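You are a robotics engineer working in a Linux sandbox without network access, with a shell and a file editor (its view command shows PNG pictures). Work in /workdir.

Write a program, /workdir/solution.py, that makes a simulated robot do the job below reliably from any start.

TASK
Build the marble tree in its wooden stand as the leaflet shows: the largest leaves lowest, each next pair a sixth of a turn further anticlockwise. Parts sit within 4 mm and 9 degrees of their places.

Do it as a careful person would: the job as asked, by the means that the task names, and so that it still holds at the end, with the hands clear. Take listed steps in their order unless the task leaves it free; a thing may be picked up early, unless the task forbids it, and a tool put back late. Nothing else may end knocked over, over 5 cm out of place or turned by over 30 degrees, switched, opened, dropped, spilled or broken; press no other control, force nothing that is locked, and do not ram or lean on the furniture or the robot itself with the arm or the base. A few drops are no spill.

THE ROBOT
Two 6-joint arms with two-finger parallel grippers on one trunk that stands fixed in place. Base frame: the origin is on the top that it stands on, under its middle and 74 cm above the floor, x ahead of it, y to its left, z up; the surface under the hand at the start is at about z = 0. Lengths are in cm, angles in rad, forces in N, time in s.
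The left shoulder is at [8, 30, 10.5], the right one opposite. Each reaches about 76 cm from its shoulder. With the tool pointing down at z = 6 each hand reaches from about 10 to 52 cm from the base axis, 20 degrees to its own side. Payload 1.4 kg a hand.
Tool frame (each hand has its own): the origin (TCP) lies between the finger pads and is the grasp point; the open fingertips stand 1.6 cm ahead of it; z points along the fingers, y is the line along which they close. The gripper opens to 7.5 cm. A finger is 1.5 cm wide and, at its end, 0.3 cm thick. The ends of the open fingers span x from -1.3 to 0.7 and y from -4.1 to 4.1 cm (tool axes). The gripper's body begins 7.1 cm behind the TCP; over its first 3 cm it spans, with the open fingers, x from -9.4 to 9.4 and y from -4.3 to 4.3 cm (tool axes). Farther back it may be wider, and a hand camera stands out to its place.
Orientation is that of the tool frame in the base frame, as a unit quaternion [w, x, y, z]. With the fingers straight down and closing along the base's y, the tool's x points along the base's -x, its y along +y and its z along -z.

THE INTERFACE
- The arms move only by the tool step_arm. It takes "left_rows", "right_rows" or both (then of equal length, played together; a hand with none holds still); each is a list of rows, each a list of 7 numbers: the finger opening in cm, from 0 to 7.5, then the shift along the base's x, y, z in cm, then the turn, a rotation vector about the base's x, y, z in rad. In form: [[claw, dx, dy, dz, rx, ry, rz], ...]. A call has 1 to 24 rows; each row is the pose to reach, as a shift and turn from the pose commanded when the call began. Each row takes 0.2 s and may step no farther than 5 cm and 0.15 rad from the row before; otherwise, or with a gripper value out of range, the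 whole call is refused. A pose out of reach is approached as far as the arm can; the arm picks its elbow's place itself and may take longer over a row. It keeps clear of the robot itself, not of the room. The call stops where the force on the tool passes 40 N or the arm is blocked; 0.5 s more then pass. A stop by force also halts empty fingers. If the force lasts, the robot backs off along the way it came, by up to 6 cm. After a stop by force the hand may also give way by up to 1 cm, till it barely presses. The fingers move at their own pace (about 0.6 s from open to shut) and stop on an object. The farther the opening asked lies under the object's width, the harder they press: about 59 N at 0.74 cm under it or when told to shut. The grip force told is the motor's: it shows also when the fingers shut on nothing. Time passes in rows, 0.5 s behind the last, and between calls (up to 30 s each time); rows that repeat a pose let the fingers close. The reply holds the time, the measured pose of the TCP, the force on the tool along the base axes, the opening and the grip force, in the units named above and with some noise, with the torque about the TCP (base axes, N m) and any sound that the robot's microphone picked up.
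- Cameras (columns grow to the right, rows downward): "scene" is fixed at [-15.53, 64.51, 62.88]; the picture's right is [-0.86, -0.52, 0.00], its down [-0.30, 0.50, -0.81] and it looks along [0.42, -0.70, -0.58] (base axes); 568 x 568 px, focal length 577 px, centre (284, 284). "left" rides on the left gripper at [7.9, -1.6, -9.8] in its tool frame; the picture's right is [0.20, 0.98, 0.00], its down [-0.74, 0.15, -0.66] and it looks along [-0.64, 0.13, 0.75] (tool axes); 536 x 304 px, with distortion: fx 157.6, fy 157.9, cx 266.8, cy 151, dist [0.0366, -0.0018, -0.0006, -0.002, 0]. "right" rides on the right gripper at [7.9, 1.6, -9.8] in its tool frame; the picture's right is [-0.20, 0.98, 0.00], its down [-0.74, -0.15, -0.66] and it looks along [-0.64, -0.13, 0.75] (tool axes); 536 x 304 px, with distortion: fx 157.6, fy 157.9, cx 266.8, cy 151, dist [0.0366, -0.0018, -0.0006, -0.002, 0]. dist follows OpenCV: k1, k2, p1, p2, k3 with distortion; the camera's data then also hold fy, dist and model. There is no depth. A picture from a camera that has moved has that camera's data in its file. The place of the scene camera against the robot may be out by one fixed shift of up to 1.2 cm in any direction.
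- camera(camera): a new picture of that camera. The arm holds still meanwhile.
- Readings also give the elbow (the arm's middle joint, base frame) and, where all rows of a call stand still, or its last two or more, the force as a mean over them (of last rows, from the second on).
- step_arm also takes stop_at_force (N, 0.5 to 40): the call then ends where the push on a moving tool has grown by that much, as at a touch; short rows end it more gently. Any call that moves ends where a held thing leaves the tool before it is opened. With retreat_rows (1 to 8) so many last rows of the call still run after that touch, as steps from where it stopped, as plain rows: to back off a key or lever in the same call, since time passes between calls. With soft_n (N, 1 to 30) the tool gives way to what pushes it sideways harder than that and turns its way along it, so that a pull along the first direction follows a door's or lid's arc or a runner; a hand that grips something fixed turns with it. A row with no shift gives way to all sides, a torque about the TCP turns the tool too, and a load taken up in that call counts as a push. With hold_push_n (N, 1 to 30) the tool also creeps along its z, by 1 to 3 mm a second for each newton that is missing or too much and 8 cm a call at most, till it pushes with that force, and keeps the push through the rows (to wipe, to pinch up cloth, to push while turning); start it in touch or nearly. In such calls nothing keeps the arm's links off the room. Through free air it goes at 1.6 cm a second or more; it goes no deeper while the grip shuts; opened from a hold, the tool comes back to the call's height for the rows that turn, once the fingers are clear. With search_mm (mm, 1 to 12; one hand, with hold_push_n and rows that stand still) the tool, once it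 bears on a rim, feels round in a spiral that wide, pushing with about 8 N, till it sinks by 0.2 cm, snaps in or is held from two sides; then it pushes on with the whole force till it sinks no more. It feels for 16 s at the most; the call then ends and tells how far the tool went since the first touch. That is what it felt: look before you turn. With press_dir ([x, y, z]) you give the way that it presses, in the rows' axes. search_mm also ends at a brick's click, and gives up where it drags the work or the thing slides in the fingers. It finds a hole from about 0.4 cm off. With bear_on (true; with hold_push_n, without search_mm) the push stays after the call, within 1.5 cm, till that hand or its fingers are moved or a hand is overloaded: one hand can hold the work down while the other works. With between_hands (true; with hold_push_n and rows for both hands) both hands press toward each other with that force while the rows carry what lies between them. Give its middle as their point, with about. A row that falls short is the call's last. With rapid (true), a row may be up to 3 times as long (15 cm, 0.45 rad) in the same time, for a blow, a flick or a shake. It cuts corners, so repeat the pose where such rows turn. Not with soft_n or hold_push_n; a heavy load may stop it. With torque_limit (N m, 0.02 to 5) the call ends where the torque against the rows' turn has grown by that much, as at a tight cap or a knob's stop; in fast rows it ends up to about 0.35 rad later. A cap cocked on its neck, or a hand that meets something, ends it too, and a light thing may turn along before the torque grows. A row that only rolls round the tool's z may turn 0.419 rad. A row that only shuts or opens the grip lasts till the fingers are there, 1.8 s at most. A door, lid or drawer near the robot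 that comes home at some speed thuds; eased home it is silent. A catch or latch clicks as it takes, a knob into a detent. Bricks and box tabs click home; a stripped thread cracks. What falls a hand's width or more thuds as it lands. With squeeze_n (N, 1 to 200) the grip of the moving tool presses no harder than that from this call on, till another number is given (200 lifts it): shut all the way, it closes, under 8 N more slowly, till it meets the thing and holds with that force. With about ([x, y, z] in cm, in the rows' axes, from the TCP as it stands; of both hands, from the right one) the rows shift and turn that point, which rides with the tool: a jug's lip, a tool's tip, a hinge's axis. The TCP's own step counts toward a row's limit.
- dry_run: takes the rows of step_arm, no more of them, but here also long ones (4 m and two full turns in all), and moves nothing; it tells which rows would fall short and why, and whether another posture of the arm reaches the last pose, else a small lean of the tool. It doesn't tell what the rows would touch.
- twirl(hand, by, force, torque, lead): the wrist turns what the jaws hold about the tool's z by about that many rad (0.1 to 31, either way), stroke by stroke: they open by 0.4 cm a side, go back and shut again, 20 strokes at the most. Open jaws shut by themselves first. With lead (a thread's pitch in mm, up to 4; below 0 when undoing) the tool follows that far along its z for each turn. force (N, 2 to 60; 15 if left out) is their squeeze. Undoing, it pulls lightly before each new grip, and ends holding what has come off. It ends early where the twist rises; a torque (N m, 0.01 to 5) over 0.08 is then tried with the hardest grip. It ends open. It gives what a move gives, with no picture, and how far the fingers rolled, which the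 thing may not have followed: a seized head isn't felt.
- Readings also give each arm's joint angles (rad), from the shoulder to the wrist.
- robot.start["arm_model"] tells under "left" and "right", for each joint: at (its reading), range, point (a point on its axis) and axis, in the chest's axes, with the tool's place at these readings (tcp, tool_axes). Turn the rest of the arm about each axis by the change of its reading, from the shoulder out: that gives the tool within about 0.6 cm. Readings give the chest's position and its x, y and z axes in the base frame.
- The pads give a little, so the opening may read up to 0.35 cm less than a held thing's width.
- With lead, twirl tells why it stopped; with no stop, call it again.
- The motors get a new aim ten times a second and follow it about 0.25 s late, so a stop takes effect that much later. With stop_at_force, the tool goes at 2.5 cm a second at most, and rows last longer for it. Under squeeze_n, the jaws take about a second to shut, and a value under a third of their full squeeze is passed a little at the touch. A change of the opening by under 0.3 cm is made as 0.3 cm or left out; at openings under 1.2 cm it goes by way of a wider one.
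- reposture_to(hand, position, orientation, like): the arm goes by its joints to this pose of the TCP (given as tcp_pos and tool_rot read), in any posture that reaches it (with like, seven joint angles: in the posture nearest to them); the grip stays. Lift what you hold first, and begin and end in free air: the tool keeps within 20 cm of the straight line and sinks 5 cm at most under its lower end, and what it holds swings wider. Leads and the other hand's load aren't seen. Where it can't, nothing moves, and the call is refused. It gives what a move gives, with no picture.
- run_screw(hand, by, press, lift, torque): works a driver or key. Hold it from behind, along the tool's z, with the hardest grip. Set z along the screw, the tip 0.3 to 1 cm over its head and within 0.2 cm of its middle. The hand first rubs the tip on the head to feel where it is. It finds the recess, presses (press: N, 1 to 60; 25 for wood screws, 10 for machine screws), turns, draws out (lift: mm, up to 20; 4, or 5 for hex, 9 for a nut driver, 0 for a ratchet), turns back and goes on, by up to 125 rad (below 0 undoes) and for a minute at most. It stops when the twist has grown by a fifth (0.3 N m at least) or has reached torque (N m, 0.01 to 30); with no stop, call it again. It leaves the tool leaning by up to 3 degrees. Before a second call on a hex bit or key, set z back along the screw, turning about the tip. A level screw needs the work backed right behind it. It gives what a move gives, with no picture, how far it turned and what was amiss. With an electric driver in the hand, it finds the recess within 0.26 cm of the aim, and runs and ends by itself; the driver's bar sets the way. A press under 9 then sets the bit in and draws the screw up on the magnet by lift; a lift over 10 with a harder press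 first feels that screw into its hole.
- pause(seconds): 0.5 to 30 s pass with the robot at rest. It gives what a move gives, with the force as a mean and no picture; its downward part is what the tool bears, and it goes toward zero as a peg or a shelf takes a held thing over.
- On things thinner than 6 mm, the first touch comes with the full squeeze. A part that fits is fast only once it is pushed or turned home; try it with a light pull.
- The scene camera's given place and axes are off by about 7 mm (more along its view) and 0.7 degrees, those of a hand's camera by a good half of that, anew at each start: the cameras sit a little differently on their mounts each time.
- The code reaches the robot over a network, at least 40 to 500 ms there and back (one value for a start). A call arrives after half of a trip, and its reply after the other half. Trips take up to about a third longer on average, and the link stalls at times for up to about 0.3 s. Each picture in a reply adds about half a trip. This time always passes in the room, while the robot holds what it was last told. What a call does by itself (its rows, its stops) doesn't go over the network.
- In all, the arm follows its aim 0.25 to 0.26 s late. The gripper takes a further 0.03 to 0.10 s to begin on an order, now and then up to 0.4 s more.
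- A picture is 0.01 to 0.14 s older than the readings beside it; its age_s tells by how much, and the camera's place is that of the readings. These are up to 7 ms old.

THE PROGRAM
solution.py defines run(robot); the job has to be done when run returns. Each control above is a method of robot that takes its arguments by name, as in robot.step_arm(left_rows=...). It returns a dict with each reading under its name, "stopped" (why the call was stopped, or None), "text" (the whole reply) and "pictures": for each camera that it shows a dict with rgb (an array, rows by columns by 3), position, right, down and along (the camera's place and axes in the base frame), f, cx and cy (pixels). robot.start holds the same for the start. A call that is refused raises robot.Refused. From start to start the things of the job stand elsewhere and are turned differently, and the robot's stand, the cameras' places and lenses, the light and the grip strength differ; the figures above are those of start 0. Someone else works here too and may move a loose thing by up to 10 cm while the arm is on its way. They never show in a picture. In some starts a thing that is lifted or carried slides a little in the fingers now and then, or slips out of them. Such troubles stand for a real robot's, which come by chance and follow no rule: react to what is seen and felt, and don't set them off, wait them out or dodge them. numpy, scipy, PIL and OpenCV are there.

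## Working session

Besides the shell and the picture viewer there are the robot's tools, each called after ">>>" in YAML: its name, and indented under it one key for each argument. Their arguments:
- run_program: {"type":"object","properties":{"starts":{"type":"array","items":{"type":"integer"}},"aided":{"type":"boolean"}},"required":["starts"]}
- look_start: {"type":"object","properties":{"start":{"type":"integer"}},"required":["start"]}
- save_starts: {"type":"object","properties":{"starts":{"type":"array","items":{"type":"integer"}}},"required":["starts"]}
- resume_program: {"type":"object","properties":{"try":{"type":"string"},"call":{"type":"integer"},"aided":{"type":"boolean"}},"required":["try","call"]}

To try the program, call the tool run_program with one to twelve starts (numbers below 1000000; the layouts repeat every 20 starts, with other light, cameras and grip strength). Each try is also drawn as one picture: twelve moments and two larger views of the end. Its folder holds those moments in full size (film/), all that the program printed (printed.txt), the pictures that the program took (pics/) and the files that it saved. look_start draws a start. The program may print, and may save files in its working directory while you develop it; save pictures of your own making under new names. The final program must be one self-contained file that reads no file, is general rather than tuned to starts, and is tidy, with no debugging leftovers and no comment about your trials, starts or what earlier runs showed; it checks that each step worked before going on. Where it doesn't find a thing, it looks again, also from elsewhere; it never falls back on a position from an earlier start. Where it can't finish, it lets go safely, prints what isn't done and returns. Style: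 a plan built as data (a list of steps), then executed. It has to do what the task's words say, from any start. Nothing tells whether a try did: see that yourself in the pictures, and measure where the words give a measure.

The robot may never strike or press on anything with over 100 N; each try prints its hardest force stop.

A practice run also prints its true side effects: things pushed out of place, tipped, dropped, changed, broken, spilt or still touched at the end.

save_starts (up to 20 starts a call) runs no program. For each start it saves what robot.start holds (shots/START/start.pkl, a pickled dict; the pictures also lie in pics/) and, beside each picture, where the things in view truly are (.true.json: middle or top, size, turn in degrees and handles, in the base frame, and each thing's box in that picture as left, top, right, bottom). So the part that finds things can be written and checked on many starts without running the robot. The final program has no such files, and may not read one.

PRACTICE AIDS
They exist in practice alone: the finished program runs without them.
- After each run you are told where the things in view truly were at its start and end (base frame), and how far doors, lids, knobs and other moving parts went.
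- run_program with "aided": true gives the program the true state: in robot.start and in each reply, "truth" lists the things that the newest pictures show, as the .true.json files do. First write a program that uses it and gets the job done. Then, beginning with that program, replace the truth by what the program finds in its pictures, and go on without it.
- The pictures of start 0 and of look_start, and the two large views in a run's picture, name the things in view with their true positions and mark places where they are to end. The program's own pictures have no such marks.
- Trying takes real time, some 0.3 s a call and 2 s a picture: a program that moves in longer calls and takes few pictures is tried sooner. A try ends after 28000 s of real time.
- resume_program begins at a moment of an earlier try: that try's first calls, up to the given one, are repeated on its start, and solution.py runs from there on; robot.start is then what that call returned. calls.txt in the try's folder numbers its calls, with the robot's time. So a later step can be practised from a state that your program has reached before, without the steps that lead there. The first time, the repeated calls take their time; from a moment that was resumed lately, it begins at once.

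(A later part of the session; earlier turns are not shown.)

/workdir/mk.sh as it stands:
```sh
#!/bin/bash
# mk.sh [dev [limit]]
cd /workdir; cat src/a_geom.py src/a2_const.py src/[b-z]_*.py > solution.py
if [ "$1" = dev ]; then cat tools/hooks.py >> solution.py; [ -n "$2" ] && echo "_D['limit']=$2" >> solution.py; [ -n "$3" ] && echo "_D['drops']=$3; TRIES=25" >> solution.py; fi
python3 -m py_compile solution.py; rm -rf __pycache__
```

```bash
cd /workdir && sed -n 300,580p src/i_build.py
```

```text
        part.turn(wrap(turned, kind.symmetry) - turned)
        home = upright(part.pose()[:3, 3], yaw_of(part.pose()))
        self.grasp(arm, part, move.grip)
        self.setbacks = 0
        if part in self.bench.tree:
            self.bench.tree.remove(part)
        elif not part.strayed and move.grip.true:
            self.homes.append((home, kind))
        arm.rise(OVER_PICK - 1)
        return move

    def grasp(self, arm, part, grip):
        """Come down to a grip and shut the fingers; their opening tells whether they have the part."""
        kind, tool = part.kind, part.pose() @ grip.tool
        arm.settle(arm.hand, before_grip(part, grip, 1.3), 0.13, 4)
        arm.glide(arm.hand, [before_grip(part, grip, z) for z in (0.9, 0.5, 0.25, 0)])
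        beyond, last, miss = 0.0, np.inf, arm.miss(arm.hand, tool)
        while beyond < 0.8 and 0.12 < miss[2] < last - 0.08:  # Friction gives way; something under a finger does not.
            beyond, last = beyond + min(miss[2], 0.35), miss[2]
            arm.glide(arm.hand, [shift(z=-beyond) @ tool])
            miss = arm.miss(arm.hand, tool)
        if miss[2] < 0.5 and np.hypot(*miss[:2]) < 0.6:
            arm.set_fingers(0)
        if self.bench.at_tree(part):
            self.bench.stand.loosen(NUDGED * [1, 1, 1, 1, 1, self.bench.leafy()])
        if not -0.35 < arm.width - grip.width < (-0.02 if grip.true else 0.3):
            arm.shunned.append(tool)
            arm.set_fingers(grip.opening)
            arm.rise(OVER_PICK)
            part.loosen(spread(0.5, 0.03, 1, 10) * (part not in self.bench.tree))
            part.found = not part.strayed
            raise Trouble(f"the fingers did not get hold of the {kind.name}")
        # The fingers centre the part, stand it square between them, and line up a peg's flats.
        pivot = pose(rot(UP * np.arctan2(-grip.tool[0, 1], grip.tool[1, 1])), apply(grip.tool, UP))
        meant = arm.hand.pose() @ inv(grip.tool) @ pivot
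        off = inv(meant) @ part.pose() @ pivot
        turn = rotvec(off[:3, :3]) * [0, 1, kind is not TRUNK]
        part.put(meant @ pose(rot(turn), off[:3, 3] * [1, 0, 1]) @ inv(pivot),
                 IN_HAND * [1, 1, 1, 1, 1, 0.5 if kind is TRUNK else 1], arm.hand, pivot)
        arm.held, arm.grip = part, grip

    def set_down(self, arm, goal):
        """Put the part in the hand down at that pose, and let go of it."""
        part = arm.held
        self.travel(arm, shift(z=OVER_PICK - 1) @ goal @ inv(part.local()))
        arm.settle(part, shift(z=1.0) @ goal, 0.2, 2)
        arm.glide(part, [shift(z=z) @ goal for z in (0.6, 0.3, 0.1, -0.05)])
        arm.held = None
        part.lose()
        if lean_of(goal) < DEG:
            part.put(upright([*part.pose()[:2, 3], goal[2, 3]], yaw_of(part.pose())), spread(0.4, 0.06, 0.7, 5))
            part.found = part.in_the_way = True
        arm.set_fingers(arm.grip.opening + 0.3)
        arm.rise(OVER_PICK)

    def put_back(self):
        """Set what a hand holds down on a free place."""
        arm = self.bench.holder()
        if arm:
            move = self.stop_goals(arm.held).best(pick_in_hand(self.bench, arm))
            if not move:
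                raise Trouble(f"there is no place for the {arm.held.kind.name}")
            self.rest(self.bench.other(arm))
            self.set_down(arm, move.goal)

    def fetch(self, step):
        """Take the part for a step in a true grip; there is nothing to take if it has dropped into its place."""
        for _ in range(5):
            part = self.choose(step)
            if self.sits(part, step.turn):
                return self.join(part, step.turn)
            move = self.take(part, self.next_move(step, part))
            if move.goals.on_tree:
                return
            self.set_down(move.arm, move.goal)
        raise Trouble(f"the {step.kind.name} does not come to stand within reach")

    def set_aside(self, part, move):
        """Carry out a move that takes a part out of the way."""
        if not move:
            raise Trouble(f"no hand can take the {part.kind.name} away")
        move = self.take(part, move)
        self.set_down(move.arm, move.goal)

    def take_off_storey(self):
        """Take parts off the tree till a pair of leaves has gone."""
        for top in self.bench.tree[:0:-1]:
            self.set_aside(top, self.move_aside(top))
            if top.colour in LEAVES:
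                return

    def dig_out(self, part):
        """Take the tree down till a hand gets well at a part that has fallen into it, and set that one aside."""
        self.put_back()
        while self.bench.at_tree(part):
            self.take_off_storey()
            self.look_for(part)
            move = self.move_aside(part) if part.found else None
            if len(self.bench.tree) == 1 or move and move.cost < CRAMPED:
                self.set_aside(part, move)
                break
        self.buried = None
        self.study_stand()

    # Putting it on

    def study_socket(self, arm):
        """Show the underside of the part in the hand to the other hand's camera, to see how its socket is turned."""
        bench, part, other, scores = self.bench, arm.held, self.bench.other(arm), NO_SCORES
        self.rest(other)
        self.travel(arm, self.lookout(arm, *SHOWING))
        for _ in range(2):
            place = part.pose()
            ahead, upward = np.arctan2(place[1, 2], place[0, 2]), np.arcsin(place[2, 2]) / DEG
            bearings = [(ahead + k * DEG, abs(k) / 40) for k in range(-50, 51, 10)]
            elevations = np.array([10, 25, -5]) - upward
            self.spoilt.append(self.look_from(other, place[:3, 3], bearings, (12, 14, 16, 19), elevations))
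            bench.observe(*bench.arms)
            scores = bench.find_turn(part, scores)

    def watch(self, arm):
        """Bring the other hand's camera to where it sees the peg from the side of this hand."""
        heading = np.arctan2(-arm.hand.pose()[0, 1], arm.hand.pose()[1, 1])
        bearings = [(heading + angle, 4 * (1 - side) + 3 * (side < 0.6))
                    for angle, side in zip(ALL_ROUND, np.abs(np.sin(ALL_ROUND))) if side > 0.4]
        drop = arm.held.pose()[2, 3] - self.seat(0)[2, 3] + 1
        way = [shift(*offset) @ arm.command for z in np.linspace(1, -drop, 4)
               for offset in np.c_[ring(1.8, 5), np.full(5, z)]]
        elevations = (20, 30, 40) if self.host() is self.bench.stand else (10, 20, 30, 40)
        way = [tool for tool in way if arm.kinematics.margin(arm.kinematics.angles(tool)) > 0.03]
        distances = (15, 17, 19, 22, 25, 29)
        return self.look_from(self.bench.other(arm), self.peg_top(), bearings, distances, elevations, way)

    def look_at_held(self, arm):
        """Measure the part in the hand against the tree, with both cameras."""
        bench, part = self.bench, arm.held
        bench.observe(*bench.arms)
        for view in bench.views:
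            if not bench.sighting([part], [view]).good():
                raise Trouble(f"the {part.kind.name} does not show in the fingers")
        if not bench.sighting(bench.tree[-2:], [bench.views[bench.arms.index(bench.other(arm))]]).good():
            raise Trouble("the tree does not show where it was")

    def line_up(self, arm, turn):
        """Hold the part just over the peg, truly in line with it."""
        part, peg = arm.held, self.seat_levels()[1]
        arm.settle(part, shift(z=peg + 1.0) @ self.seat(turn), 0.3, 1)
        part.loosen(IN_HAND * [1, 0.3, 1, 0.5, 1, 0.1 if part.kind is TRUNK else 1])
        self.look_at_held(arm)
        for _ in range(4):
            arm.settle(part, shift(z=peg + 0.35) @ self.seat(turn), 0.06, 5)
            self.look_at_held(arm)
            if within(arm.miss(part, shift(z=peg + 0.35) @ self.seat(turn)), 0.08):
                return

    def lower(self, arm, turn):
        """Slide the part down the peg, with a little twisting where it catches; tells whether it went home."""
        part, seat, peg = arm.held, self.seat(turn), self.seat_levels()[1]

        def go(heights, twists=(0,)):
            arm.glide(part, [shift(z=z) @ seat @ about(2, twist * DEG) for z, twist in product(heights, twists)])
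            return arm.miss(part, seat)[2]

        height = go(peg - np.array([0, 0.3, 0.6, 0.9, 1.1]))
        for twist in (3, 6):
            if height > peg - 0.6:
                height = go([peg - 1.15], [twist, twist, -twist, -twist, 0])
        if height > peg - 0.6:
            return False
        height = go(np.arange(-0.1, max(height - 0.3, 0), 0.4)[::-1])
        if height > 0.1:
            height = go([-0.5], [0, 3, -3, 0])
        return height < 0.2

    def put_on(self, arm, turn):
        """Put the part in the hand onto the peg, let go, and look whether it sits."""
        bench, part, peg = self.bench, arm.held, self.seat_levels()[1]
        self.rest(bench.other(arm))
        self.travel(arm, shift(z=peg + OVER_PEG) @ self.seat(turn) @ inv(part.local()))
        self.spoilt.append(self.watch(arm))
        for _ in range(3):
            self.line_up(arm, turn)
            home = self.lower(arm, turn)
            bench.stand.loosen(spread(0.1, 0, 0, 0.7))
            self.host().loosen(spread(0.02, 0, 0.2, 0.7))
            if home:
                break
            arm.rise(peg + OVER_PEG - arm.miss(part, self.seat(turn))[2])
        else:
            raise Trouble(f"the {part.kind.name} does not go onto the peg")
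        place = part.pose()
        arm.held = None
        part.put(place, spread(0.15, 0.15, 1.5, 1.0), self.host())
        arm.set_fingers(part.kind.opening + 0.3)
        arm.rise(peg + OVER_PEG)
        if not (bench.observe(*bench.arms)[part].good() and self.sits(part, turn)):
            part.put(part.pose(), spread(0.2, 0.2, 2, 3))
            part.strayed = True
            self.look_for(part)
        if not self.sits(part, turn):
            raise Trouble(f"the {part.kind.name} does not sit right")
        self.join(part, turn)

    # The steps

    def add(self, step):
        """Put on a step's part, after any that had to be taken off again."""
        if step not in self.begun:
            self.begun.append(step)
        if not self.bench.stand.found or self.setbacks % 4 == 3:
            self.start_afresh()
        if self.buried:
            self.dig_out(self.buried)
        for step in self.begun[len(self.bench.tree) - 1:]:
            self.add_next(step)

    def add_next(self, step):
        """Fetch a step's part, unless a hand has it already, and put it on top of the tree."""
        bench = self.bench
        if not (bench.holder() and bench.holder().grip.true):
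            self.put_back()
            self.fetch(step)
        arm = bench.holder()
        if arm:
            if step.kind is BUD:
                self.study_socket(arm)
            move = self.tree_goals(step).best(pick_in_hand(bench, arm))
            if not move:
                self.put_back()
                raise Trouble("this grip does not reach the tree")
            self.put_on(arm, step.turn + like_turns(step.kind)[move.number])

    def clear_hands(self, step):
        self.put_back()
        for arm in self.bench.arms:
            self.rest(arm)

    def start_afresh(self):
        """See whether the part that is due has fallen into the tree, empty the hands, and measure the tree again."""
        bench = self.bench
        due = self.begun[len(bench.tree) - 1].kind
        fallen = [part for part in bench.loose() if part.kind is due and bench.at_tree(part)]
        if not self.buried and len(bench.tree) > 1 and self.setbacks > 2:
            self.buried = min(fallen, key=lambda part: bench.from_stand(part.middle()), default=None)
        self.put_back()
        self.study_stand()

    def perform(self, step):
        """Try a step till it has worked; tells whether it has."""
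        for _ in range(TRIES):
            try:
                step.action(self, step)
                return True
            except (Trouble, self.bench.robot.Refused) as trouble:
                print(f"Trouble: {trouble}.")
                self.setbacks = 0 if isinstance(trouble, Slip) else self.setbacks + 1
        return False


PLAN = [Step("find the parts", Builder.find_parts), Step("measure the stand", Builder.study_stand)]
for storey, leaf_colour in enumerate(LEAVES):
    PLAN += [Step(f"put on trunk piece {storey + 1}", Builder.add, TRUNK),
             Step(f"put on the {leaf_colour} leaves", Builder.add, LEAF[leaf_colour], storey * 60 * DEG)]
PLAN += [Step("put on the bud", Builder.add, BUD), Step("clear the hands", Builder.clear_hands)]


def run(robot):
    builder = Builder(robot)
    for number, step in enumerate(PLAN):
        if not builder.perform(step):
            builder.perform(PLAN[-1])
            undone = builder.begun[len(builder.bench.tree) - 1:-1]
            print("Not done:", ", ".join(step.name for step in undone + PLAN[number:]))
            return
    print("Done: the marble tree is built.")
```

```bash
cd /workdir && ./mk.sh && wc solution.py && head -30 solution.py && grep -n "truth\|open(\|pickle" solution.py
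```

```text
  2082  12756 106277 solution.py
"""Builds the marble tree: six trunk pieces and six pairs of leaves in turn on the stand's peg, and the bud on top.

The parts are found in the hand cameras' pictures by their colours and measured by fitting their edges. One Kalman
filter holds where the parts, the hands and the cameras truly are. One hand carries a part over the peg while the
other hand's camera watches from the side. The job itself is the list PLAN at the end of the file.

Lengths are in cm and poses are 4 x 4 matrices in the base frame, unless said otherwise.
"""
from collections import defaultdict, namedtuple
from contextlib import suppress
from itertools import product

import cv2
import numpy as np
from scipy.spatial import ConvexHull, cKDTree
from scipy.spatial.distance import cdist
from scipy.spatial.transform import Rotation

DEG = np.pi / 180
UP = np.array([0.0, 0.0, 1.0])


# ---------------------------------------------------------------- geometry

def rot(vector):
    return cv2.Rodrigues(np.array(vector, float))[0]


def rotvec(matrix):
    return Rotation.from_matrix(matrix).as_rotvec()
```

>>> run_program:
  starts: [206,207,208,209,210,211,212,213,214,215,216,217]

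```text
start 206: the program ran to its end; ended at 745 s after 486 calls; force stops 0; side effects: none; picture: runs/035_start206/film.png
truly, at the start (base frame, cm): tree stand middle [32.3, -9.0, 1.4], turned -94.0 degrees; trunk piece middle [21.7, -30.1, 2.3], turned -84.0 degrees; purple leaf pair middle [29.8, 13.3, 1.0], turned -95.0 degrees; trunk piece middle [21.8, -36.3, 2.3], turned -103.0 degrees; blue leaf pair middle [22.6, 26.4, 1.0], turned -88.0 degrees; trunk piece middle [21.9, -42.5, 2.3], turned -67.0 degrees; green leaf pair middle [38.0, 26.4, 1.0], turned -97.0 degrees; trunk piece middle [27.9, -30.0, 2.3], turned -80.0 degrees; yellow leaf pair middle [37.4, 11.2, 1.0], turned -86.0 degrees; trunk piece middle [28.0, -36.2, 2.3], turned -95.0 degrees; orange leaf pair middle [22.0, 11.2, 1.0], turned -99.0 degrees; trunk piece middle [28.1, -42.4, 2.3], turned -72.0 degrees; red leaf pair middle [30.4, 28.5, 1.0], turned -84.0 degrees; pink bud middle [34.2, -36.1, 2.5], turned -79.0 degrees; trunk tray middle [28.0, -36.2, 0.5], turned -89.0 degrees; leaf tray middle [30.0, 19.4, 0.5], turned -92.0 degrees
truly, at the end (base frame, cm): tree stand middle [32.3, -9.0, 1.4], turned -94.0 degrees; trunk piece middle [32.3, -9.0, 6.0], turned 26.0 degrees; purple leaf pair middle [32.4, -9.0, 3.6], turned -94.0 degrees; blue leaf pair middle [32.3, -9.0, 6.2], turned 146.0 degrees; trunk piece middle [32.3, -9.0, 13.8], turned 87.0 degrees; green leaf pair middle [32.3, -9.0, 8.7], turned -154.0 degrees; trunk piece middle [32.3, -9.0, 8.6], turned -34.0 degrees; yellow leaf pair middle [32.3, -9.0, 11.3], turned -93.0 degrees; trunk piece middle [32.3, -9.0, 11.2], turned -34.0 degrees; orange leaf pair middle [32.3, -9.0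, 13.9], turned 144.0 degrees; trunk piece middle [32.3, -9.1, 16.4], turned 26.0 degrees; red leaf pair middle [32.4, -9.1, 16.5], turned -154.0 degrees; pink bud middle [32.3, -9.1, 19.2], turned -35.0 degrees; trunk tray middle [28.0, -36.2, 0.5], turned -89.0 degrees; leaf tray middle [30.0, 19.4, 0.5], turned -92.0 degrees; shirt basket middle [36.5, -60.5, 4.5], turned 180.0 degrees
Trying another viewpoint: the arm fell short.
Done: the marble tree is built.

start 207: the program ran to its end; ended at 777 s after 455 calls; force stops 0; side effects: none; picture: runs/035_start207/film.png
truly, at the start (base frame, cm): tree stand middle [32.2, -6.8, 1.4], turned -94.0 degrees; trunk piece middle [21.8, -29.6, 2.3], turned -77.0 degrees; purple leaf pair middle [31.0, 13.9, 1.0], turned -93.0 degrees; trunk piece middle [22.6, -35.8, 2.3], turned -96.0 degrees; blue leaf pair middle [23.3, 26.7, 1.0], turned -86.0 degrees; trunk piece middle [23.4, -41.9, 2.3], turned -60.0 degrees; green leaf pair middle [38.7, 27.3, 1.0], turned -95.0 degrees; trunk piece middle [27.9, -28.8, 2.3], turned -73.0 degrees; yellow leaf pair middle [38.7, 12.1, 1.0], turned -84.0 degrees; trunk piece middle [28.8, -35.0, 2.3], turned -88.0 degrees; orange leaf pair middle [23.3, 11.5, 1.0], turned -97.0 degrees; trunk piece middle [29.6, -41.1, 2.3], turned -65.0 degrees; red leaf pair middle [31.0, 29.1, 1.0], turned -82.0 degrees; pink bud middle [34.9, -34.1, 2.5], turned -72.0 degrees; trunk tray middle [28.8, -35.0, 0.5], turned -82.0 degrees; marble tree leaflet middle [56.5, -23.5, 13.3], turned -92.0 degrees
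truly, at the end (base frame, cm): tree stand middle [32.2, -6.8, 1.4], turned -94.0 degrees; purple leaf pair middle [32.2, -6.9, 3.6], turned -94.0 degrees; blue leaf pair middle [32.2, -6.9, 6.2], turned 146.0 degrees; trunk piece middle [32.2, -6.9, 13.8], turned 86.0 degrees; green leaf pair middle [32.1, -6.9, 8.7], turned -154.0 degrees; yellow leaf pair middle [32.2, -6.9, 11.3], turned -94.0 degrees; orange leaf pair middle [32.2, -6.9, 13.9], turned 145.0 degrees; trunk piece middle [32.2, -6.9, 16.4], turned 25.0 degrees; red leaf pair middle [32.2, -6.9, 16.5], turned -154.0 degrees; pink bud middle [32.2, -6.9, 19.2], turned -37.0 degrees; trunk tray middle [28.8, -35.0, 0.5], turned -82.0 degrees; leaf tray middle [31.0, 20.0, 0.5], turned -90.0 degrees; yellow t-shirt middle [37.4, -60.8, 3.6], its own corners (two of the hem, then the upper outer ends) [[37.0, -52.9, 0.5], [37.8, -60.1, 0.5], [27.6, -65.7, 0.5], [45.1, -55.3, 0.5]], the middle of its top edge [35.1, -69.2, 0.9], 20% lying open; shirt basket middle [36.5, -60.5, 4.5], turned 180.0 degrees; marble tree leaflet middle [56.5, -23.5, 13.3], turned -92.0 degrees
Done: the marble tree is built.

start 208: the program ran to its end; ended at 760 s after 461 calls; force stops 0; side effects: none; picture: runs/035_start208/film.png
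truly, at the start (base frame, cm): tree stand middle [34.1, -10.7, 1.4], turned -91.0 degrees; trunk piece middle [25.6, -27.0, 2.3], turned -97.0 degrees; purple leaf pair middle [30.3, 14.8, 1.0], turned -100.0 degrees; trunk piece middle [24.3, -33.1, 2.3], turned -116.0 degrees; blue leaf pair middle [24.1, 28.4, 1.0], turned -93.0 degrees; trunk piece middle [23.0, -39.2, 2.3], turned -80.0 degrees; green leaf pair middle [39.5, 27.3, 1.0], turned -102.0 degrees; trunk piece middle [31.7, -28.3, 2.3], turned -93.0 degrees; yellow leaf pair middle [37.8, 12.2, 1.0], turned -91.0 degrees; trunk piece middle [30.4, -34.4, 2.3], turned -108.0 degrees; orange leaf pair middle [22.4, 13.3, 1.0], turned -104.0 degrees; trunk piece middle [29.1, -40.5, 2.3], turned -85.0 degrees; red leaf pair middle [32.1, 29.9, 1.0], turned -89.0 degrees; pink bud middle [36.4, -35.7, 2.5], turned -92.0 degrees; trunk tray middle [30.4, -34.4, 0.5], turned -102.0 degrees; leaf tray middle [31.0, 20.9, 0.5], turned -97.0 degrees
truly, at the end (base frame, cm): tree stand middle [34.1, -10.7, 1.4], turned -91.0 degrees; trunk piece middle [34.1, -10.7, 6.0], turned -91.0 degrees; purple leaf pair middle [34.1, -10.7, 3.6], turned -91.0 degrees; trunk piece middle [34.1, -10.6, 3.4], turned -91.0 degrees; blue leaf pair middle [34.1, -10.7, 6.2], turned 148.0 degrees; trunk piece middle [34.1, -10.7, 8.6], turned 28.0 degrees; green leaf pair middle [34.2, -10.7, 8.7], turned -151.0 degrees; trunk piece middle [34.2, -10.7, 13.8], turned -31.0 degrees; yellow leaf pair middle [34.2, -10.7, 11.3], turned -91.0 degrees; trunk piece middle [34.2, -10.7, 11.2], turned -31.0 degrees; orange leaf pair middle [34.2, -10.7, 13.9], turned 148.0 degrees; trunk piece middle [34.2, -10.7, 16.4],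 turned 28.0 degrees; red leaf pair middle [34.2, -10.7, 16.5], turned -152.0 degrees; pink bud middle [34.2, -10.7, 19.2], turned -33.0 degrees; trunk tray middle [30.4, -34.4, 0.5], turned -102.0 degrees; leaf tray middle [31.0, 20.9, 0.5], turned -97.0 degrees
Done: the marble tree is built.

start 209: the program ran to its end; ended at 798 s after 507 calls; force stops 0; side effects: none; picture: runs/035_start209/film.png
truly, at the start (base frame, cm): tree stand middle [30.0, -3.4, 1.4], turned -80.0 degrees; trunk piece middle [24.3, -22.0, 2.3], turned -96.0 degrees; purple leaf pair middle [31.0, 18.9, 1.0], turned -93.0 degrees; trunk piece middle [23.2, -28.1, 2.3], turned -115.0 degrees; blue leaf pair middle [23.3, 31.7, 1.0], turned -86.0 degrees; trunk piece middle [22.0, -34.2, 2.3], turned -79.0 degrees; green leaf pair middle [38.7, 32.3, 1.0], turned -95.0 degrees; trunk piece middle [30.4, -23.2, 2.3], turned -92.0 degrees; yellow leaf pair middle [38.7, 17.1, 1.0], turned -84.0 degrees; trunk piece middle [29.2, -29.3, 2.3], turned -107.0 degrees; orange leaf pair middle [23.3, 16.5, 1.0], turned -97.0 degrees; trunk piece middle [28.1, -35.4, 2.3], turned -84.0 degrees; red leaf pair middle [31.0, 34.1, 1.0], turned -82.0 degrees; pink bud middle [35.3, -30.5, 2.5], turned -91.0 degrees; leaf tray middle [31.0, 25.0, 0.5], turned -90.0 degrees; trunk tray middle [29.2, -29.3, 0.5], turned -101.0 degrees
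truly, at the end (base frame, cm): tree stand middle [30.0, -3.4, 1.4], turned -80.0 degrees; purple leaf pair middle [30.0, -3.4, 3.6], turned -80.0 degrees; blue leaf pair middle [30.1, -3.4, 6.2], turned 160.0 degrees; trunk piece middle [30.1, -3.4, 11.2], turned 41.0 degrees; green leaf pair middle [30.1, -3.4, 8.7], turned -139.0 degrees; trunk piece middle [30.1, -3.4, 16.4], turned -20.0 degrees; yellow leaf pair middle [30.1, -3.4, 11.3], turned -79.0 degrees; orange leaf pair middle [30.1, -3.4, 13.9], turned -20.0 degrees; trunk piece middle [30.1, -3.4, 13.8], turned 41.0 degrees; red leaf pair middle [30.1, -3.4, 16.5], turned -140.0 degrees; pink bud middle [30.1, -3.4, 19.2], turned -20.0 degrees; trunk tray middle [29.2, -29.3, 0.5], turned -101.0 degrees; leaf tray middle [31.0, 25.0, 0.5], turned -90.0 degrees; yellow t-shirt middle [37.4, -55.8, 3.6], its own corners (two of the hem, then the upper outer ends) [[37.0, -47.9, 0.5], [37.8, -55.1, 0.5], [27.6, -60.7, 0.5], [45.1, -50.3, 0.5]], the middle of its top edge [35.1, -64.2, 0.9], 20% lying open; shirt basket middle [36.5, -55.5, 4.5], turned 180.0 degrees; marble tree leaflet middle [57.4, -9.9, 13.3], turned -81.0 degrees
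Done: the marble tree is built.

start 210: the program ran to its end; ended at 928 s after 526 calls; force stops 0; side effects: none; picture: runs/035_start210/film.png
truly, at the start (base frame, cm): tree stand middle [21.5, -8.4, 1.4], turned -7.0 degrees; trunk piece middle [22.2, -27.1, 2.3], turned -85.0 degrees; purple leaf pair middle [25.7, 14.8, 1.0], turned -92.0 degrees; trunk piece middle [22.3, -33.3, 2.3], turned -104.0 degrees; blue leaf pair middle [17.8, 27.5, 1.0], turned -85.0 degrees; trunk piece middle [22.3, -39.5, 2.3], turned -68.0 degrees; green leaf pair middle [33.2, 28.4, 1.0], turned -94.0 degrees; trunk piece middle [28.4, -27.1, 2.3], turned -81.0 degrees; yellow leaf pair middle [33.4, 13.2, 1.0], turned -83.0 degrees; trunk piece middle [28.5, -33.3, 2.3], turned -96.0 degrees; orange leaf pair middle [18.0, 12.3, 1.0], turned -96.0 degrees; trunk piece middle [28.5, -39.5, 2.3], turned -73.0 degrees; red leaf pair middle [25.5, 30.0, 1.0], turned -81.0 degrees; pink bud middle [34.7, -33.3, 2.5], turned -80.0 degrees; trunk tray middle [28.5, -33.3, 0.5], turned -90.0 degrees; leaf tray middle [25.6, 20.9, 0.5], turned -89.0 degrees
truly, at the end (base frame, cm): tree stand middle [21.5, -8.4, 1.4], turned -7.0 degrees; trunk piece middle [21.5, -8.4, 3.4], turned 52.0 degrees; purple leaf pair middle [21.5, -8.4, 3.6], turned 172.0 degrees; blue leaf pair middle [21.5, -8.4, 6.2], turned -128.0 degrees; trunk piece middle [21.5, -8.5, 13.8], turned 112.0 degrees; green leaf pair middle [21.6, -8.5, 8.7], turned 112.0 degrees; trunk piece middle [21.6, -8.5, 11.2], turned -8.0 degrees; yellow leaf pair middle [21.5, -8.5, 11.3], turned 172.0 degrees; orange leaf pair middle [21.5, -8.5, 13.9], turned -128.0 degrees; trunk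 piece middle [21.5, -8.5, 16.4], turned 52.0 degrees; red leaf pair middle [21.5, -8.5, 16.5], turned 112.0 degrees; pink bud middle [21.5, -8.5, 19.2], turned -9.0 degrees; trunk tray middle [28.5, -33.3, 0.5], turned -90.0 degrees; leaf tray middle [25.6, 20.9, 0.5], turned -89.0 degrees; yellow t-shirt middle [32.4, -60.8, 3.6], its own corners (two of the hem, then the upper outer ends) [[32.0, -52.9, 0.5], [32.8, -60.1, 0.5], [22.6, -65.7, 0.5], [40.1, -55.3, 0.5]], the middle of its top edge [30.1, -69.2, 0.9], 20% lying open; shirt basket middle [31.5, -60.5, 4.5], turned 180.0 degrees
Trying another viewpoint: the arm fell short.
Trying another viewpoint: the arm fell short.
Trying another viewpoint: the arm fell short.
Trouble: this grip does not reach the tree.
Done: the marble tree is built.

start 211: the program ran to its end; ended at 835 s after 450 calls; force stops 0; side effects: none; picture: runs/035_start211/film.png
truly, at the start (base frame, cm): tree stand middle [28.7, -7.2, 1.4], turned -88.0 degrees; trunk piece middle [23.9, -26.8, 2.3], turned -93.0 degrees; purple leaf pair middle [29.0, 14.7, 1.0], turned -98.0 degrees; trunk piece middle [23.0, -33.0, 2.3], turned -112.0 degrees; blue leaf pair middle [22.3, 28.1, 1.0], turned -91.0 degrees; trunk piece middle [22.1, -39.1, 2.3], turned -76.0 degrees; green leaf pair middle [37.7, 27.5, 1.0], turned -100.0 degrees; trunk piece middle [30.0, -27.7, 2.3], turned -89.0 degrees; yellow leaf pair middle [36.5, 12.3, 1.0], turned -89.0 degrees; trunk piece middle [29.1, -33.9, 2.3], turned -104.0 degrees; orange leaf pair middle [21.1, 12.9, 1.0], turned -102.0 degrees; trunk piece middle [28.3, -40.0, 2.3], turned -81.0 degrees; red leaf pair middle [30.2, 29.9, 1.0], turned -87.0 degrees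; pink bud middle [35.3, -34.8, 2.5], turned -88.0 degrees; trunk tray middle [29.1, -33.9, 0.5], turned -98.0 degrees; leaf tray middle [29.5, 20.8, 0.5], turned -95.0 degrees
truly, at the end (base frame, cm): tree stand middle [28.7, -7.2, 1.4], turned -88.0 degrees; purple leaf pair middle [28.7, -7.3, 3.6], turned -87.0 degrees; blue leaf pair middle [28.7, -7.3, 6.2], turned 152.0 degrees; trunk piece middle [28.7, -7.3, 11.2], turned 92.0 degrees; green leaf pair middle [28.7, -7.3, 8.7], turned -148.0 degrees; trunk piece middle [28.7, -7.3, 13.8], turned -28.0 degrees; yellow leaf pair middle [28.7, -7.3, 11.3], turned -88.0 degrees; orange leaf pair middle [28.7, -7.3, 13.9], turned 152.0 degrees; trunk piece middle [28.7, -7.3, 16.4], turned 32.0 degrees; red leaf pair middle [28.7, -7.3, 16.5], turned -148.0 degrees; pink bud middle [28.7, -7.3, 19.2], turned -29.0 degrees; trunk tray middle [29.1, -33.9, 0.5], turned -98.0 degrees; leaf tray middle [29.5, 20.8, 0.5], turned -95.0 degrees; shirt basket middle [36.5, -60.5, 4.5], turned 180.0 degrees; yellow t-shirt middle [37.4, -60.8, 3.6], its own corners (two of the hem, then the upper outer ends) [[37.0, -52.9, 0.5], [37.8, -60.1, 0.5], [27.6, -65.7, 0.5], [45.1, -55.3, 0.5]], the middle of its top edge [35.1, -69.2, 0.9], 20% lying open; marble tree leaflet middle [57.0, -21.4, 13.3], turned -96.0 degrees
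Trying another viewpoint: the arm fell short.
Done: the marble tree is built.

start 212: the program ran to its end; ended at 805 s after 470 calls; force stops 0; side effects: none; picture: runs/035_start212/film.png
truly, at the start (base frame, cm): tree stand middle [32.0, -9.6, 1.4], turned -179.0 degrees; trunk piece middle [27.2, -30.0, 2.3], turned -88.0 degrees; purple leaf pair middle [29.4, 13.5, 1.0], turned -101.0 degrees; trunk piece middle [26.8, -36.1, 2.3], turned -107.0 degrees; blue leaf pair middle [23.6, 27.3, 1.0], turned -94.0 degrees; trunk piece middle [26.5, -42.3, 2.3], turned -71.0 degrees; green leaf pair middle [38.9, 25.6, 1.0], turned -103.0 degrees; trunk piece middle [33.3, -30.3, 2.3], turned -84.0 degrees; yellow leaf pair middle [36.7, 10.6, 1.0], turned -92.0 degrees; trunk piece middle [33.0, -36.5, 2.3], turned -99.0 degrees; orange leaf pair middle [21.4, 12.2, 1.0], turned -105.0 degrees; trunk piece middle [32.7, -42.7, 2.3], turned -76.0 degrees; red leaf pair middle [31.6, 28.5, 1.0], turned -90.0 degrees; pink bud middle [39.2, -36.8, 2.5], turned -83.0 degrees; trunk tray middle [33.0, -36.5, 0.5], turned -93.0 degrees; marble tree leaflet middle [57.3, -23.9, 13.3], turned -92.0 degrees
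truly, at the end (base frame, cm): tree stand middle [32.1, -9.7, 1.4], turned 180.0 degrees; trunk piece middle [32.1, -9.7, 3.4], turned 0.0 degrees; purple leaf pair middle [32.1, -9.7, 3.6], turned -179.0 degrees; trunk piece middle [32.1, -9.7, 6.0], turned -59.0 degrees; blue leaf pair middle [32.1, -9.7, 6.2], turned -118.0 degrees; trunk piece middle [32.1, -9.7, 8.6], turned 2.0 degrees; green leaf pair middle [32.1, -9.7, 8.7], turned 122.0 degrees; trunk piece middle [32.1, -9.7, 11.2], turned -58.0 degrees; yellow leaf pair middle [32.1, -9.7, 11.3], turned -177.0 degrees; trunk piece middle [32.1, -9.7, 13.8], turned -57.0 degrees; orange leaf pair middle [32.1, -9.7, 13.9], turned -119.0 degrees; trunk piece middle [32.1, -9.7, 16.4], turned 1.0 degrees; red leaf pair middle [32.1, -9.7, 16.5], turned 121.0 degrees; pink bud middle [32.1, -9.7, 19.2], turned 0.0 degrees; trunk tray middle [33.0, -36.5, 0.5], turned -93.0 degrees; leaf tray middle [30.3, 19.5, 0.5], turned -98.0 degrees
Done: the marble tree is built.

start 213: the program ran to its end; ended at 886 s after 462 calls; force stops 0; side effects: none; picture: runs/035_start213/film.png
truly, at the start (base frame, cm): tree stand middle [28.6, -8.6, 1.4], turned -173.0 degrees; purple leaf pair middle [30.2, 13.4, 1.0], turned -96.0 degrees; trunk piece middle [24.1, -34.4, 2.3], turned -109.0 degrees; blue leaf pair middle [23.1, 26.5, 1.0], turned -89.0 degrees; trunk piece middle [23.6, -40.6, 2.3], turned -73.0 degrees; green leaf pair middle [38.5, 26.4, 1.0], turned -98.0 degrees; trunk piece middle [30.8, -28.8, 2.3], turned -86.0 degrees; yellow leaf pair middle [37.9, 11.2, 1.0], turned -87.0 degrees; trunk piece middle [30.3, -34.9, 2.3], turned -101.0 degrees; orange leaf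 pair middle [22.4, 11.3, 1.0], turned -100.0 degrees; trunk piece middle [29.8, -41.1, 2.3], turned -78.0 degrees; red leaf pair middle [30.9, 28.6, 1.0], turned -85.0 degrees; pink bud middle [36.5, -35.5, 2.5], turned -85.0 degrees; trunk tray middle [30.3, -34.9, 0.5], turned -95.0 degrees; leaf tray middle [30.5, 19.5, 0.5], turned -93.0 degrees; marble tree leaflet middle [58.4, -23.0, 13.3], turned -85.0 degrees
truly, at the end (base frame, cm): tree stand middle [28.6, -8.6, 1.4], turned -173.0 degrees; purple leaf pair middle [28.7, -8.6, 3.6], turned -172.0 degrees; blue leaf pair middle [28.7, -8.6, 6.2], turned -112.0 degrees; green leaf pair middle [28.6, -8.6, 8.7], turned 127.0 degrees; yellow leaf pair middle [28.7, -8.6, 11.3], turned -173.0 degrees; orange leaf pair middle [28.7, -8.6, 13.9], turned -113.0 degrees; trunk piece middle [28.7, -8.6, 16.4], turned 8.0 degrees; red leaf pair middle [28.7, -8.6, 16.5], turned 128.0 degrees; pink bud middle [28.7, -8.7, 19.2], turned -54.0 degrees; trunk tray middle [30.3, -34.9, 0.5], turned -95.0 degrees; leaf tray middle [30.5, 19.5, 0.5], turned -93.0 degrees; shirt basket middle [36.5, -60.5, 4.5], turned 180.0 degrees; yellow t-shirt middle [37.4, -60.8, 3.6], its own corners (two of the hem, then the upper outer ends) [[37.0, -52.9, 0.5], [37.8, -60.1, 0.5], [27.6, -65.7, 0.5], [45.1, -55.3, 0.5]], the middle of its top edge [35.1, -69.2, 0.9], 20% lying open; marble tree leaflet middle [58.4, -23.0, 13.3], turned -85.0 degrees
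Done: the marble tree is built.

start 214: the program ran to its end; ended at 992 s after 481 calls; force stops 0; side effects: none; picture: runs/035_start214/film.png
truly, at the start (base frame, cm): tree stand middle [30.1, -8.3, 1.4], turned 2.0 degrees; trunk piece middle [21.5, -30.9, 2.3], turned -75.0 degrees; purple leaf pair middle [31.8, 14.5, 1.0], turned -92.0 degrees; trunk piece middle [22.6, -37.0, 2.3], turned -94.0 degrees; blue leaf pair middle [16.6, 31.7, 0.6], turned 86.0 degrees; trunk piece middle [23.8, -43.1, 2.3], turned -58.0 degrees; green leaf pair middle [39.2, 28.1, 1.0], turned -94.0 degrees; trunk piece middle [27.6, -29.7, 2.3], turned -71.0 degrees; yellow leaf pair middle [39.5, 12.9, 1.0], turned -83.0 degrees; trunk piece middle [28.7, -35.8, 2.3], turned -86.0 degrees; orange leaf pair middle [24.2, 12.0, 1.0], turned -96.0 degrees; trunk piece middle [29.9, -41.9, 2.3], turned -63.0 degrees; red leaf pair middle [31.5, 29.7, 1.0], turned -81.0 degrees; pink bud middle [34.8, -34.7, 2.5], turned -70.0 degrees; leaf tray middle [31.7, 20.6, 0.5], turned -89.0 degrees; trunk tray middle [28.7, -35.8, 0.5], turned -80.0 degrees
truly, at the end (base frame, cm): tree stand middle [30.1, -8.3, 1.4], turned 2.0 degrees; purple leaf pair middle [30.1, -8.3, 3.6], turned 180.0 degrees; blue leaf pair middle [30.1, -8.3, 6.2], turned -121.0 degrees; green leaf pair middle [30.1, -8.4, 8.7], turned -60.0 degrees; yellow leaf pair middle [30.1, -8.4, 11.3], turned -180.0 degrees; trunk piece middle [30.1, -8.4, 11.2], turned -60.0 degrees; orange leaf pair middle [30.1, -8.3, 13.9], turned -120.0 degrees; trunk piece middle [30.1, -8.4, 16.4], turned 0.0 degrees; red leaf pair middle [30.1, -8.4, 16.5], turned 120.0 degrees; pink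 bud middle [30.1, -8.4, 19.2], turned 0.0 degrees; trunk tray middle [28.7, -35.8, 0.5], turned -80.0 degrees; leaf tray middle [31.7, 20.6, 0.5], turned -89.0 degrees; shirt basket middle [36.5, -60.5, 4.5], turned 180.0 degrees; yellow t-shirt middle [37.4, -60.8, 3.6], its own corners (two of the hem, then the upper outer ends) [[37.0, -52.9, 0.5], [37.8, -60.1, 0.5], [27.6, -65.7, 0.5], [45.1, -55.3, 0.5]], the middle of its top edge [35.1, -69.2, 0.9], 20% lying open; marble tree leaflet middle [58.1, -16.5, 13.3], turned -91.0 degrees
Done: the marble tree is built.

start 215: the program ran to its end; ended at 782 s after 504 calls; force stops 0; side effects: none; picture: runs/035_start215/film.png
truly, at the start (base frame, cm): tree stand middle [33.8, -7.8, 1.4], turned -2.0 degrees; trunk piece middle [24.7, -26.1, 2.3], turned -93.0 degrees; purple leaf pair middle [29.0, 14.5, 1.0], turned -96.0 degrees; trunk piece middle [23.9, -32.3, 2.3], turned -112.0 degrees; blue leaf pair middle [22.1, 27.7, 1.0], turned -89.0 degrees; trunk piece middle [23.0, -38.4, 2.3], turned -76.0 degrees; green leaf pair middle [37.5, 27.4, 1.0], turned -98.0 degrees; trunk piece middle [30.9, -27.0, 2.3], turned -89.0 degrees; yellow leaf pair middle [36.6, 12.2, 1.0], turned -87.0 degrees; trunk piece middle [30.0, -33.1, 2.3], turned -104.0 degrees; orange leaf pair middle [21.2, 12.6, 1.0], turned -100.0 degrees; trunk piece middle [29.1, -39.3, 2.3], turned -81.0 degrees; red leaf pair middle [29.9, 29.7, 1.0], turned -85.0 degrees; pink bud middle [36.1, -34.0, 2.5], turned -88.0 degrees; trunk tray middle [30.0, -33.1, 0.5], turned -98.0 degrees; leaf tray middle [29.4, 20.6, 0.5], turned -93.0 degrees
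truly, at the end (base frame, cm): tree stand middle [33.8, -7.8, 1.4], turned -2.0 degrees; purple leaf pair middle [33.8, -7.8, 3.6], turned 177.0 degrees; blue leaf pair middle [33.8, -7.8, 6.2], turned -123.0 degrees; green leaf pair middle [33.8, -7.9, 8.7], turned 117.0 degrees; yellow leaf pair middle [33.8, -7.9, 11.3], turned 178.0 degrees; trunk piece middle [33.8, -7.9, 8.6], turned -63.0 degrees; orange leaf pair middle [33.8, -7.9, 13.9], turned -122.0 degrees; trunk piece middle [33.8, -7.9, 16.4], turned -2.0 degrees; red leaf pair middle [33.8, -7.9, 16.5], turned 118.0 degrees; pink bud middle [33.8, -7.9, 19.2], turned -63.0 degrees; trunk tray middle [30.0, -33.1, 0.5], turned -98.0 degrees; leaf tray middle [29.4, 20.6, 0.5], turned -93.0 degrees; shirt basket middle [36.5, -60.5, 4.5], turned 180.0 degrees; yellow t-shirt middle [37.4, -60.8, 3.6], its own corners (two of the hem, then the upper outer ends) [[37.0, -52.9, 0.5], [37.8, -60.1, 0.5], [27.6, -65.7, 0.5], [45.1, -55.3, 0.5]], the middle of its top edge [35.1, -69.2, 0.9], 20% lying open; marble tree leaflet middle [55.9, -20.1, 13.3], turned -87.0 degrees
Done: the marble tree is built.

start 216: the program ran to its end; ended at 754 s after 460 calls; force stops 0; side effects: none; picture: runs/035_start216/film.png
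truly, at the start (base frame, cm): tree stand middle [23.2, 2.0, 1.4], turned 99.0 degrees; trunk piece middle [23.9, -16.1, 2.3], turned -85.0 degrees; purple leaf pair middle [31.0, 23.9, 1.0], turned -93.0 degrees; trunk piece middle [23.9, -22.3, 2.3], turned -104.0 degrees; blue leaf pair middle [16.9, 42.6, 0.6], turned 82.0 degrees; trunk piece middle [23.8, -28.5, 2.3], turned -68.0 degrees; green leaf pair middle [38.7, 37.3, 1.0], turned -95.0 degrees; trunk piece middle [30.1, -16.2, 2.3], turned -81.0 degrees; yellow leaf pair middle [38.7, 22.1, 1.0], turned -84.0 degrees; trunk piece middle [30.1, -22.4, 2.3], turned -96.0 degrees; orange leaf pair middle [23.3, 21.5, 1.0], turned -97.0 degrees; trunk piece middle [30.0, -28.6, 2.3], turned -73.0 degrees; red leaf pair middle [31.0, 39.1, 1.0], turned -82.0 degrees; pink bud middle [36.3, -22.4, 2.5], turned -80.0 degrees; leaf tray middle [31.0, 30.0, 0.5], turned -90.0 degrees; trunk tray middle [30.1, -22.4, 0.5], turned -90.0 degrees
truly, at the end (base frame, cm): tree stand middle [23.2, 2.0, 1.4], turned 99.0 degrees; trunk piece middle [23.2, 1.9, 8.6], turned -81.0 degrees; purple leaf pair middle [23.2, 2.0, 3.6], turned -81.0 degrees; trunk piece middle [23.2, 2.0, 6.0], turned -21.0 degrees; blue leaf pair middle [23.2, 2.0, 6.2], turned -21.0 degrees; green leaf pair middle [23.2, 1.9, 8.7], turned -141.0 degrees; trunk piece middle [23.2, 1.9, 16.4], turned -21.0 degrees; yellow leaf pair middle [23.2, 1.9, 11.3], turned -81.0 degrees; trunk piece middle [23.2, 1.9, 13.8], turned -21.0 degrees; orange leaf pair middle [23.2, 1.9, 13.9], turned -21.0 degrees; trunk piece middle [23.2, 1.9, 11.2], turned -21.0 degrees; red leaf pair middle [23.2, 1.9, 16.5], turned -141.0 degrees; pink bud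 middle [23.2, 1.9, 19.2], turned -21.0 degrees; leaf tray middle [31.0, 30.0, 0.5], turned -90.0 degrees; trunk tray middle [30.1, -22.4, 0.5], turned -90.0 degrees; yellow t-shirt middle [37.4, -50.8, 3.6], its own corners (two of the hem, then the upper outer ends) [[37.0, -42.9, 0.5], [37.8, -50.1, 0.5], [27.6, -55.7, 0.5], [45.1, -45.3, 0.5]], the middle of its top edge [35.1, -59.2, 0.9], 20% lying open
Done: the marble tree is built.

start 217: the program ran to its end; ended at 763 s after 467 calls; force stops 0; side effects: none; picture: runs/035_start217/film.png
truly, at the start (base frame, cm): tree stand middle [22.0, -13.6, 1.4], turned -104.0 degrees; trunk piece middle [24.5, -32.9, 2.3], turned -92.0 degrees; purple leaf pair middle [31.0, 8.9, 1.0], turned -93.0 degrees; trunk piece middle [23.8, -39.0, 2.3], turned -111.0 degrees; blue leaf pair middle [23.3, 21.7, 1.0], turned -86.0 degrees; green leaf pair middle [38.7, 22.3, 1.0], turned -95.0 degrees; trunk piece middle [30.7, -33.6, 2.3], turned -88.0 degrees; yellow leaf pair middle [38.7, 7.1, 1.0], turned -84.0 degrees; trunk piece middle [30.0, -39.7, 2.3], turned -103.0 degrees; orange leaf pair middle [23.3, 6.5, 1.0], turned -97.0 degrees; trunk piece middle [29.2, -45.9, 2.3], turned -80.0 degrees; red leaf pair middle [31.0, 24.1, 1.0], turned -82.0 degrees; pink bud middle [36.1, -40.4, 2.5], turned -87.0 degrees; marble tree leaflet middle [54.5, -29.6, 13.3], turned -90.0 degrees; trunk tray middle [30.0, -39.7, 0.5], turned -97.0 degrees; leaf tray middle [31.0, 15.0, 0.5], turned -90.0 degrees
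truly, at the end (base frame, cm): tree stand middle [22.0, -13.6, 1.4], turned -104.0 degrees; purple leaf pair middle [22.0, -13.6, 3.6], turned -104.0 degrees; trunk piece middle [22.0, -13.6, 6.0], turned 16.0 degrees; blue leaf pair middle [22.0, -13.6, 6.2], turned -43.0 degrees; trunk piece middle [22.0, -13.6, 8.6], turned 17.0 degrees; green leaf pair middle [22.0, -13.6, 8.7], turned -163.0 degrees; trunk piece middle [22.0, -13.6, 11.2], turned -42.0 degrees; yellow leaf pair middle [22.0, -13.5, 11.3], turned -102.0 degrees; trunk piece middle [22.0, -13.5, 13.8], turned -42.0 degrees; orange leaf pair middle [22.0, -13.5, 13.9], turned -43.0 degrees; trunk piece middle [22.0, -13.6, 16.4], turned 17.0 degrees; red leaf pair middle [22.0, -13.6, 16.5], turned -163.0 degrees; pink bud middle [22.0, -13.6, 19.2], turned 17.0 degrees; trunk tray middle [30.0, -39.7, 0.5], turned -97.0 degrees; leaf tray middle [31.0, 15.0, 0.5], turned -90.0 degrees; marble tree leaflet middle [54.5, -29.6, 13.3], turned -90.0 degrees
Trying another viewpoint: the arm fell short.
Trying another viewpoint: the arm fell short.
Trying another viewpoint: the arm fell short.
Trying another viewpoint: there is no free way.
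Trying another viewpoint: there is no free way.
Trying another viewpoint: there is no free way.
Done: the marble tree is built.
```

```bash
cd /workdir && cp solution.py view/solution_035.py; ls runs/035_start210; for s in 206 207 208 209 210 211 212 213 214 215 216 217; do echo "$s: $(grep -ci 'slip\|thud\|left the tool\|leaves the tool' runs/035_start$s/printed.txt runs/035_start$s/calls.txt | tr '\n' ' ')"; done; head -5 runs/035_start210/calls.txt
```

```text
calls.txt
film
film.png
pics
printed.txt
solution.py
206: runs/035_start206/printed.txt:0 runs/035_start206/calls.txt:0 
207: runs/035_start207/printed.txt:0 runs/035_start207/calls.txt:0 
208: runs/035_start208/printed.txt:0 runs/035_start208/calls.txt:0 
209: runs/035_start209/printed.txt:0 runs/035_start209/calls.txt:0 
210: runs/035_start210/printed.txt:0 runs/035_start210/calls.txt:0 
211: runs/035_start211/printed.txt:0 runs/035_start211/calls.txt:0 
212: runs/035_start212/printed.txt:0 runs/035_start212/calls.txt:0 
213: runs/035_start213/printed.txt:0 runs/035_start213/calls.txt:0 
214: runs/035_start214/printed.txt:0 runs/035_start214/calls.txt:0 
215: runs/035_start215/printed.txt:0 runs/035_start215/calls.txt:0 
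216: runs/035_start216/printed.txt:0 runs/035_start216/calls.txt:0 
217: runs/035_start217/printed.txt:0 runs/035_start217/calls.txt:0 
1 2.1 s step_arm
2 4.2 s step_arm
3 5.4 s pause
4 5.6 s camera
5 9.1 s step_arm
```

View /workdir/runs/035_start210/film.png

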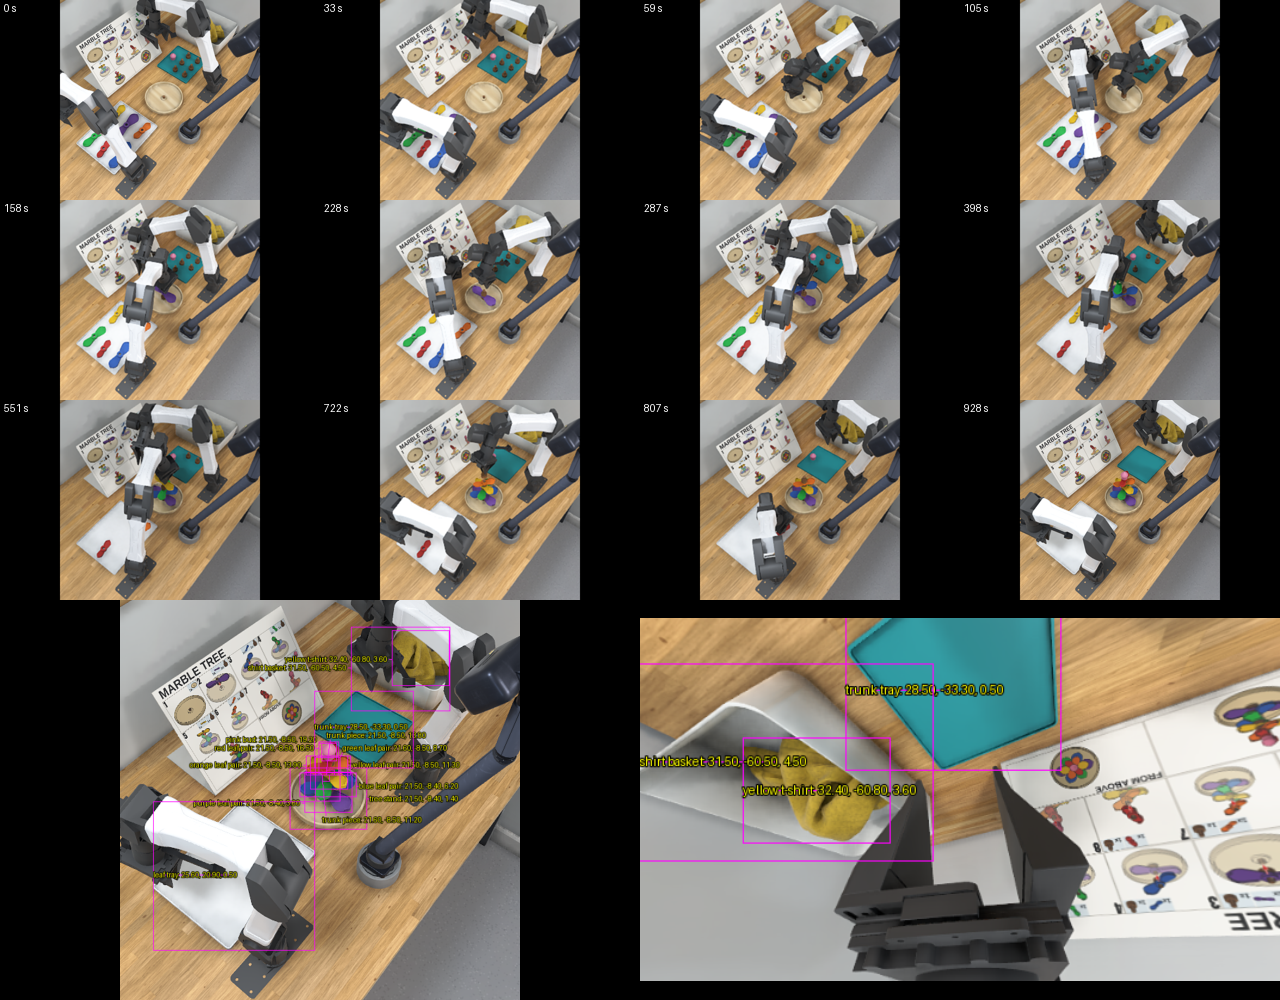

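```bash
cd /workdir && cat tools/q7.py; for r in 032 034; do python3 tools/q7.py $r 2>&1 | cut -c1-260 | head -30; done; grep -l "slipped" runs/0[2-3]*/printed.txt | tr '\n' ' '
```

```text
# all 'would meet the robot's body' rows: where the hand stopped
from dev import *
import re
S=pickle.load(open('shots/0/start.pkl','rb')); K={h:Kinematics(S['arm_model'][h],np.array(S['chest position'])) for h in ('left','right')}
for d in sorted(g for r in sys.argv[1:] for g in glob.glob(f'runs/{r}_*')):
    try: C=pickle.load(open(d+'/calls.pkl','rb'))
    except FileNotFoundError: continue
    last=None
    for n,k,r in C:
        if "robot's body" in r['text']:
            h=[x for x in k if x.endswith('rows')][0][:-5]; T=toolpose(r,h); a=K[h].read(r[h+'_joint angles'])
            if last is not None and apart(T,last)[0]<1.5: continue
            last=T; c=apply(T,GUARD[:,:3]*[1,1 if h=='right' else -1,1])-K[h].base; c[:,2]=np.maximum(c[:,2]-FOOT_HEIGHT,0)
            print(d[5:],n,h[0],T[:3,3].round(1),'z',T[:3,2],'x',T[:3,0],'w',r[h+'_grip_width'],'ang',(a/DEG).round(),'guard',np.linalg.norm(c,axis=1)-GUARD[:,3],len(k[h+'_rows']),re.search(r'can: (rows? [^(]*)',r['text']).group(1))
034_start145 401 r [ 17.  -34.    4.5] z [-0.28 -0.06 -0.96] x [-0.91 -0.29  0.29] w 3.0 ang [ -5.  -7. 135.  68.   5. -21.] guard [1.85 3.66 9.47] 4 row 4 
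```

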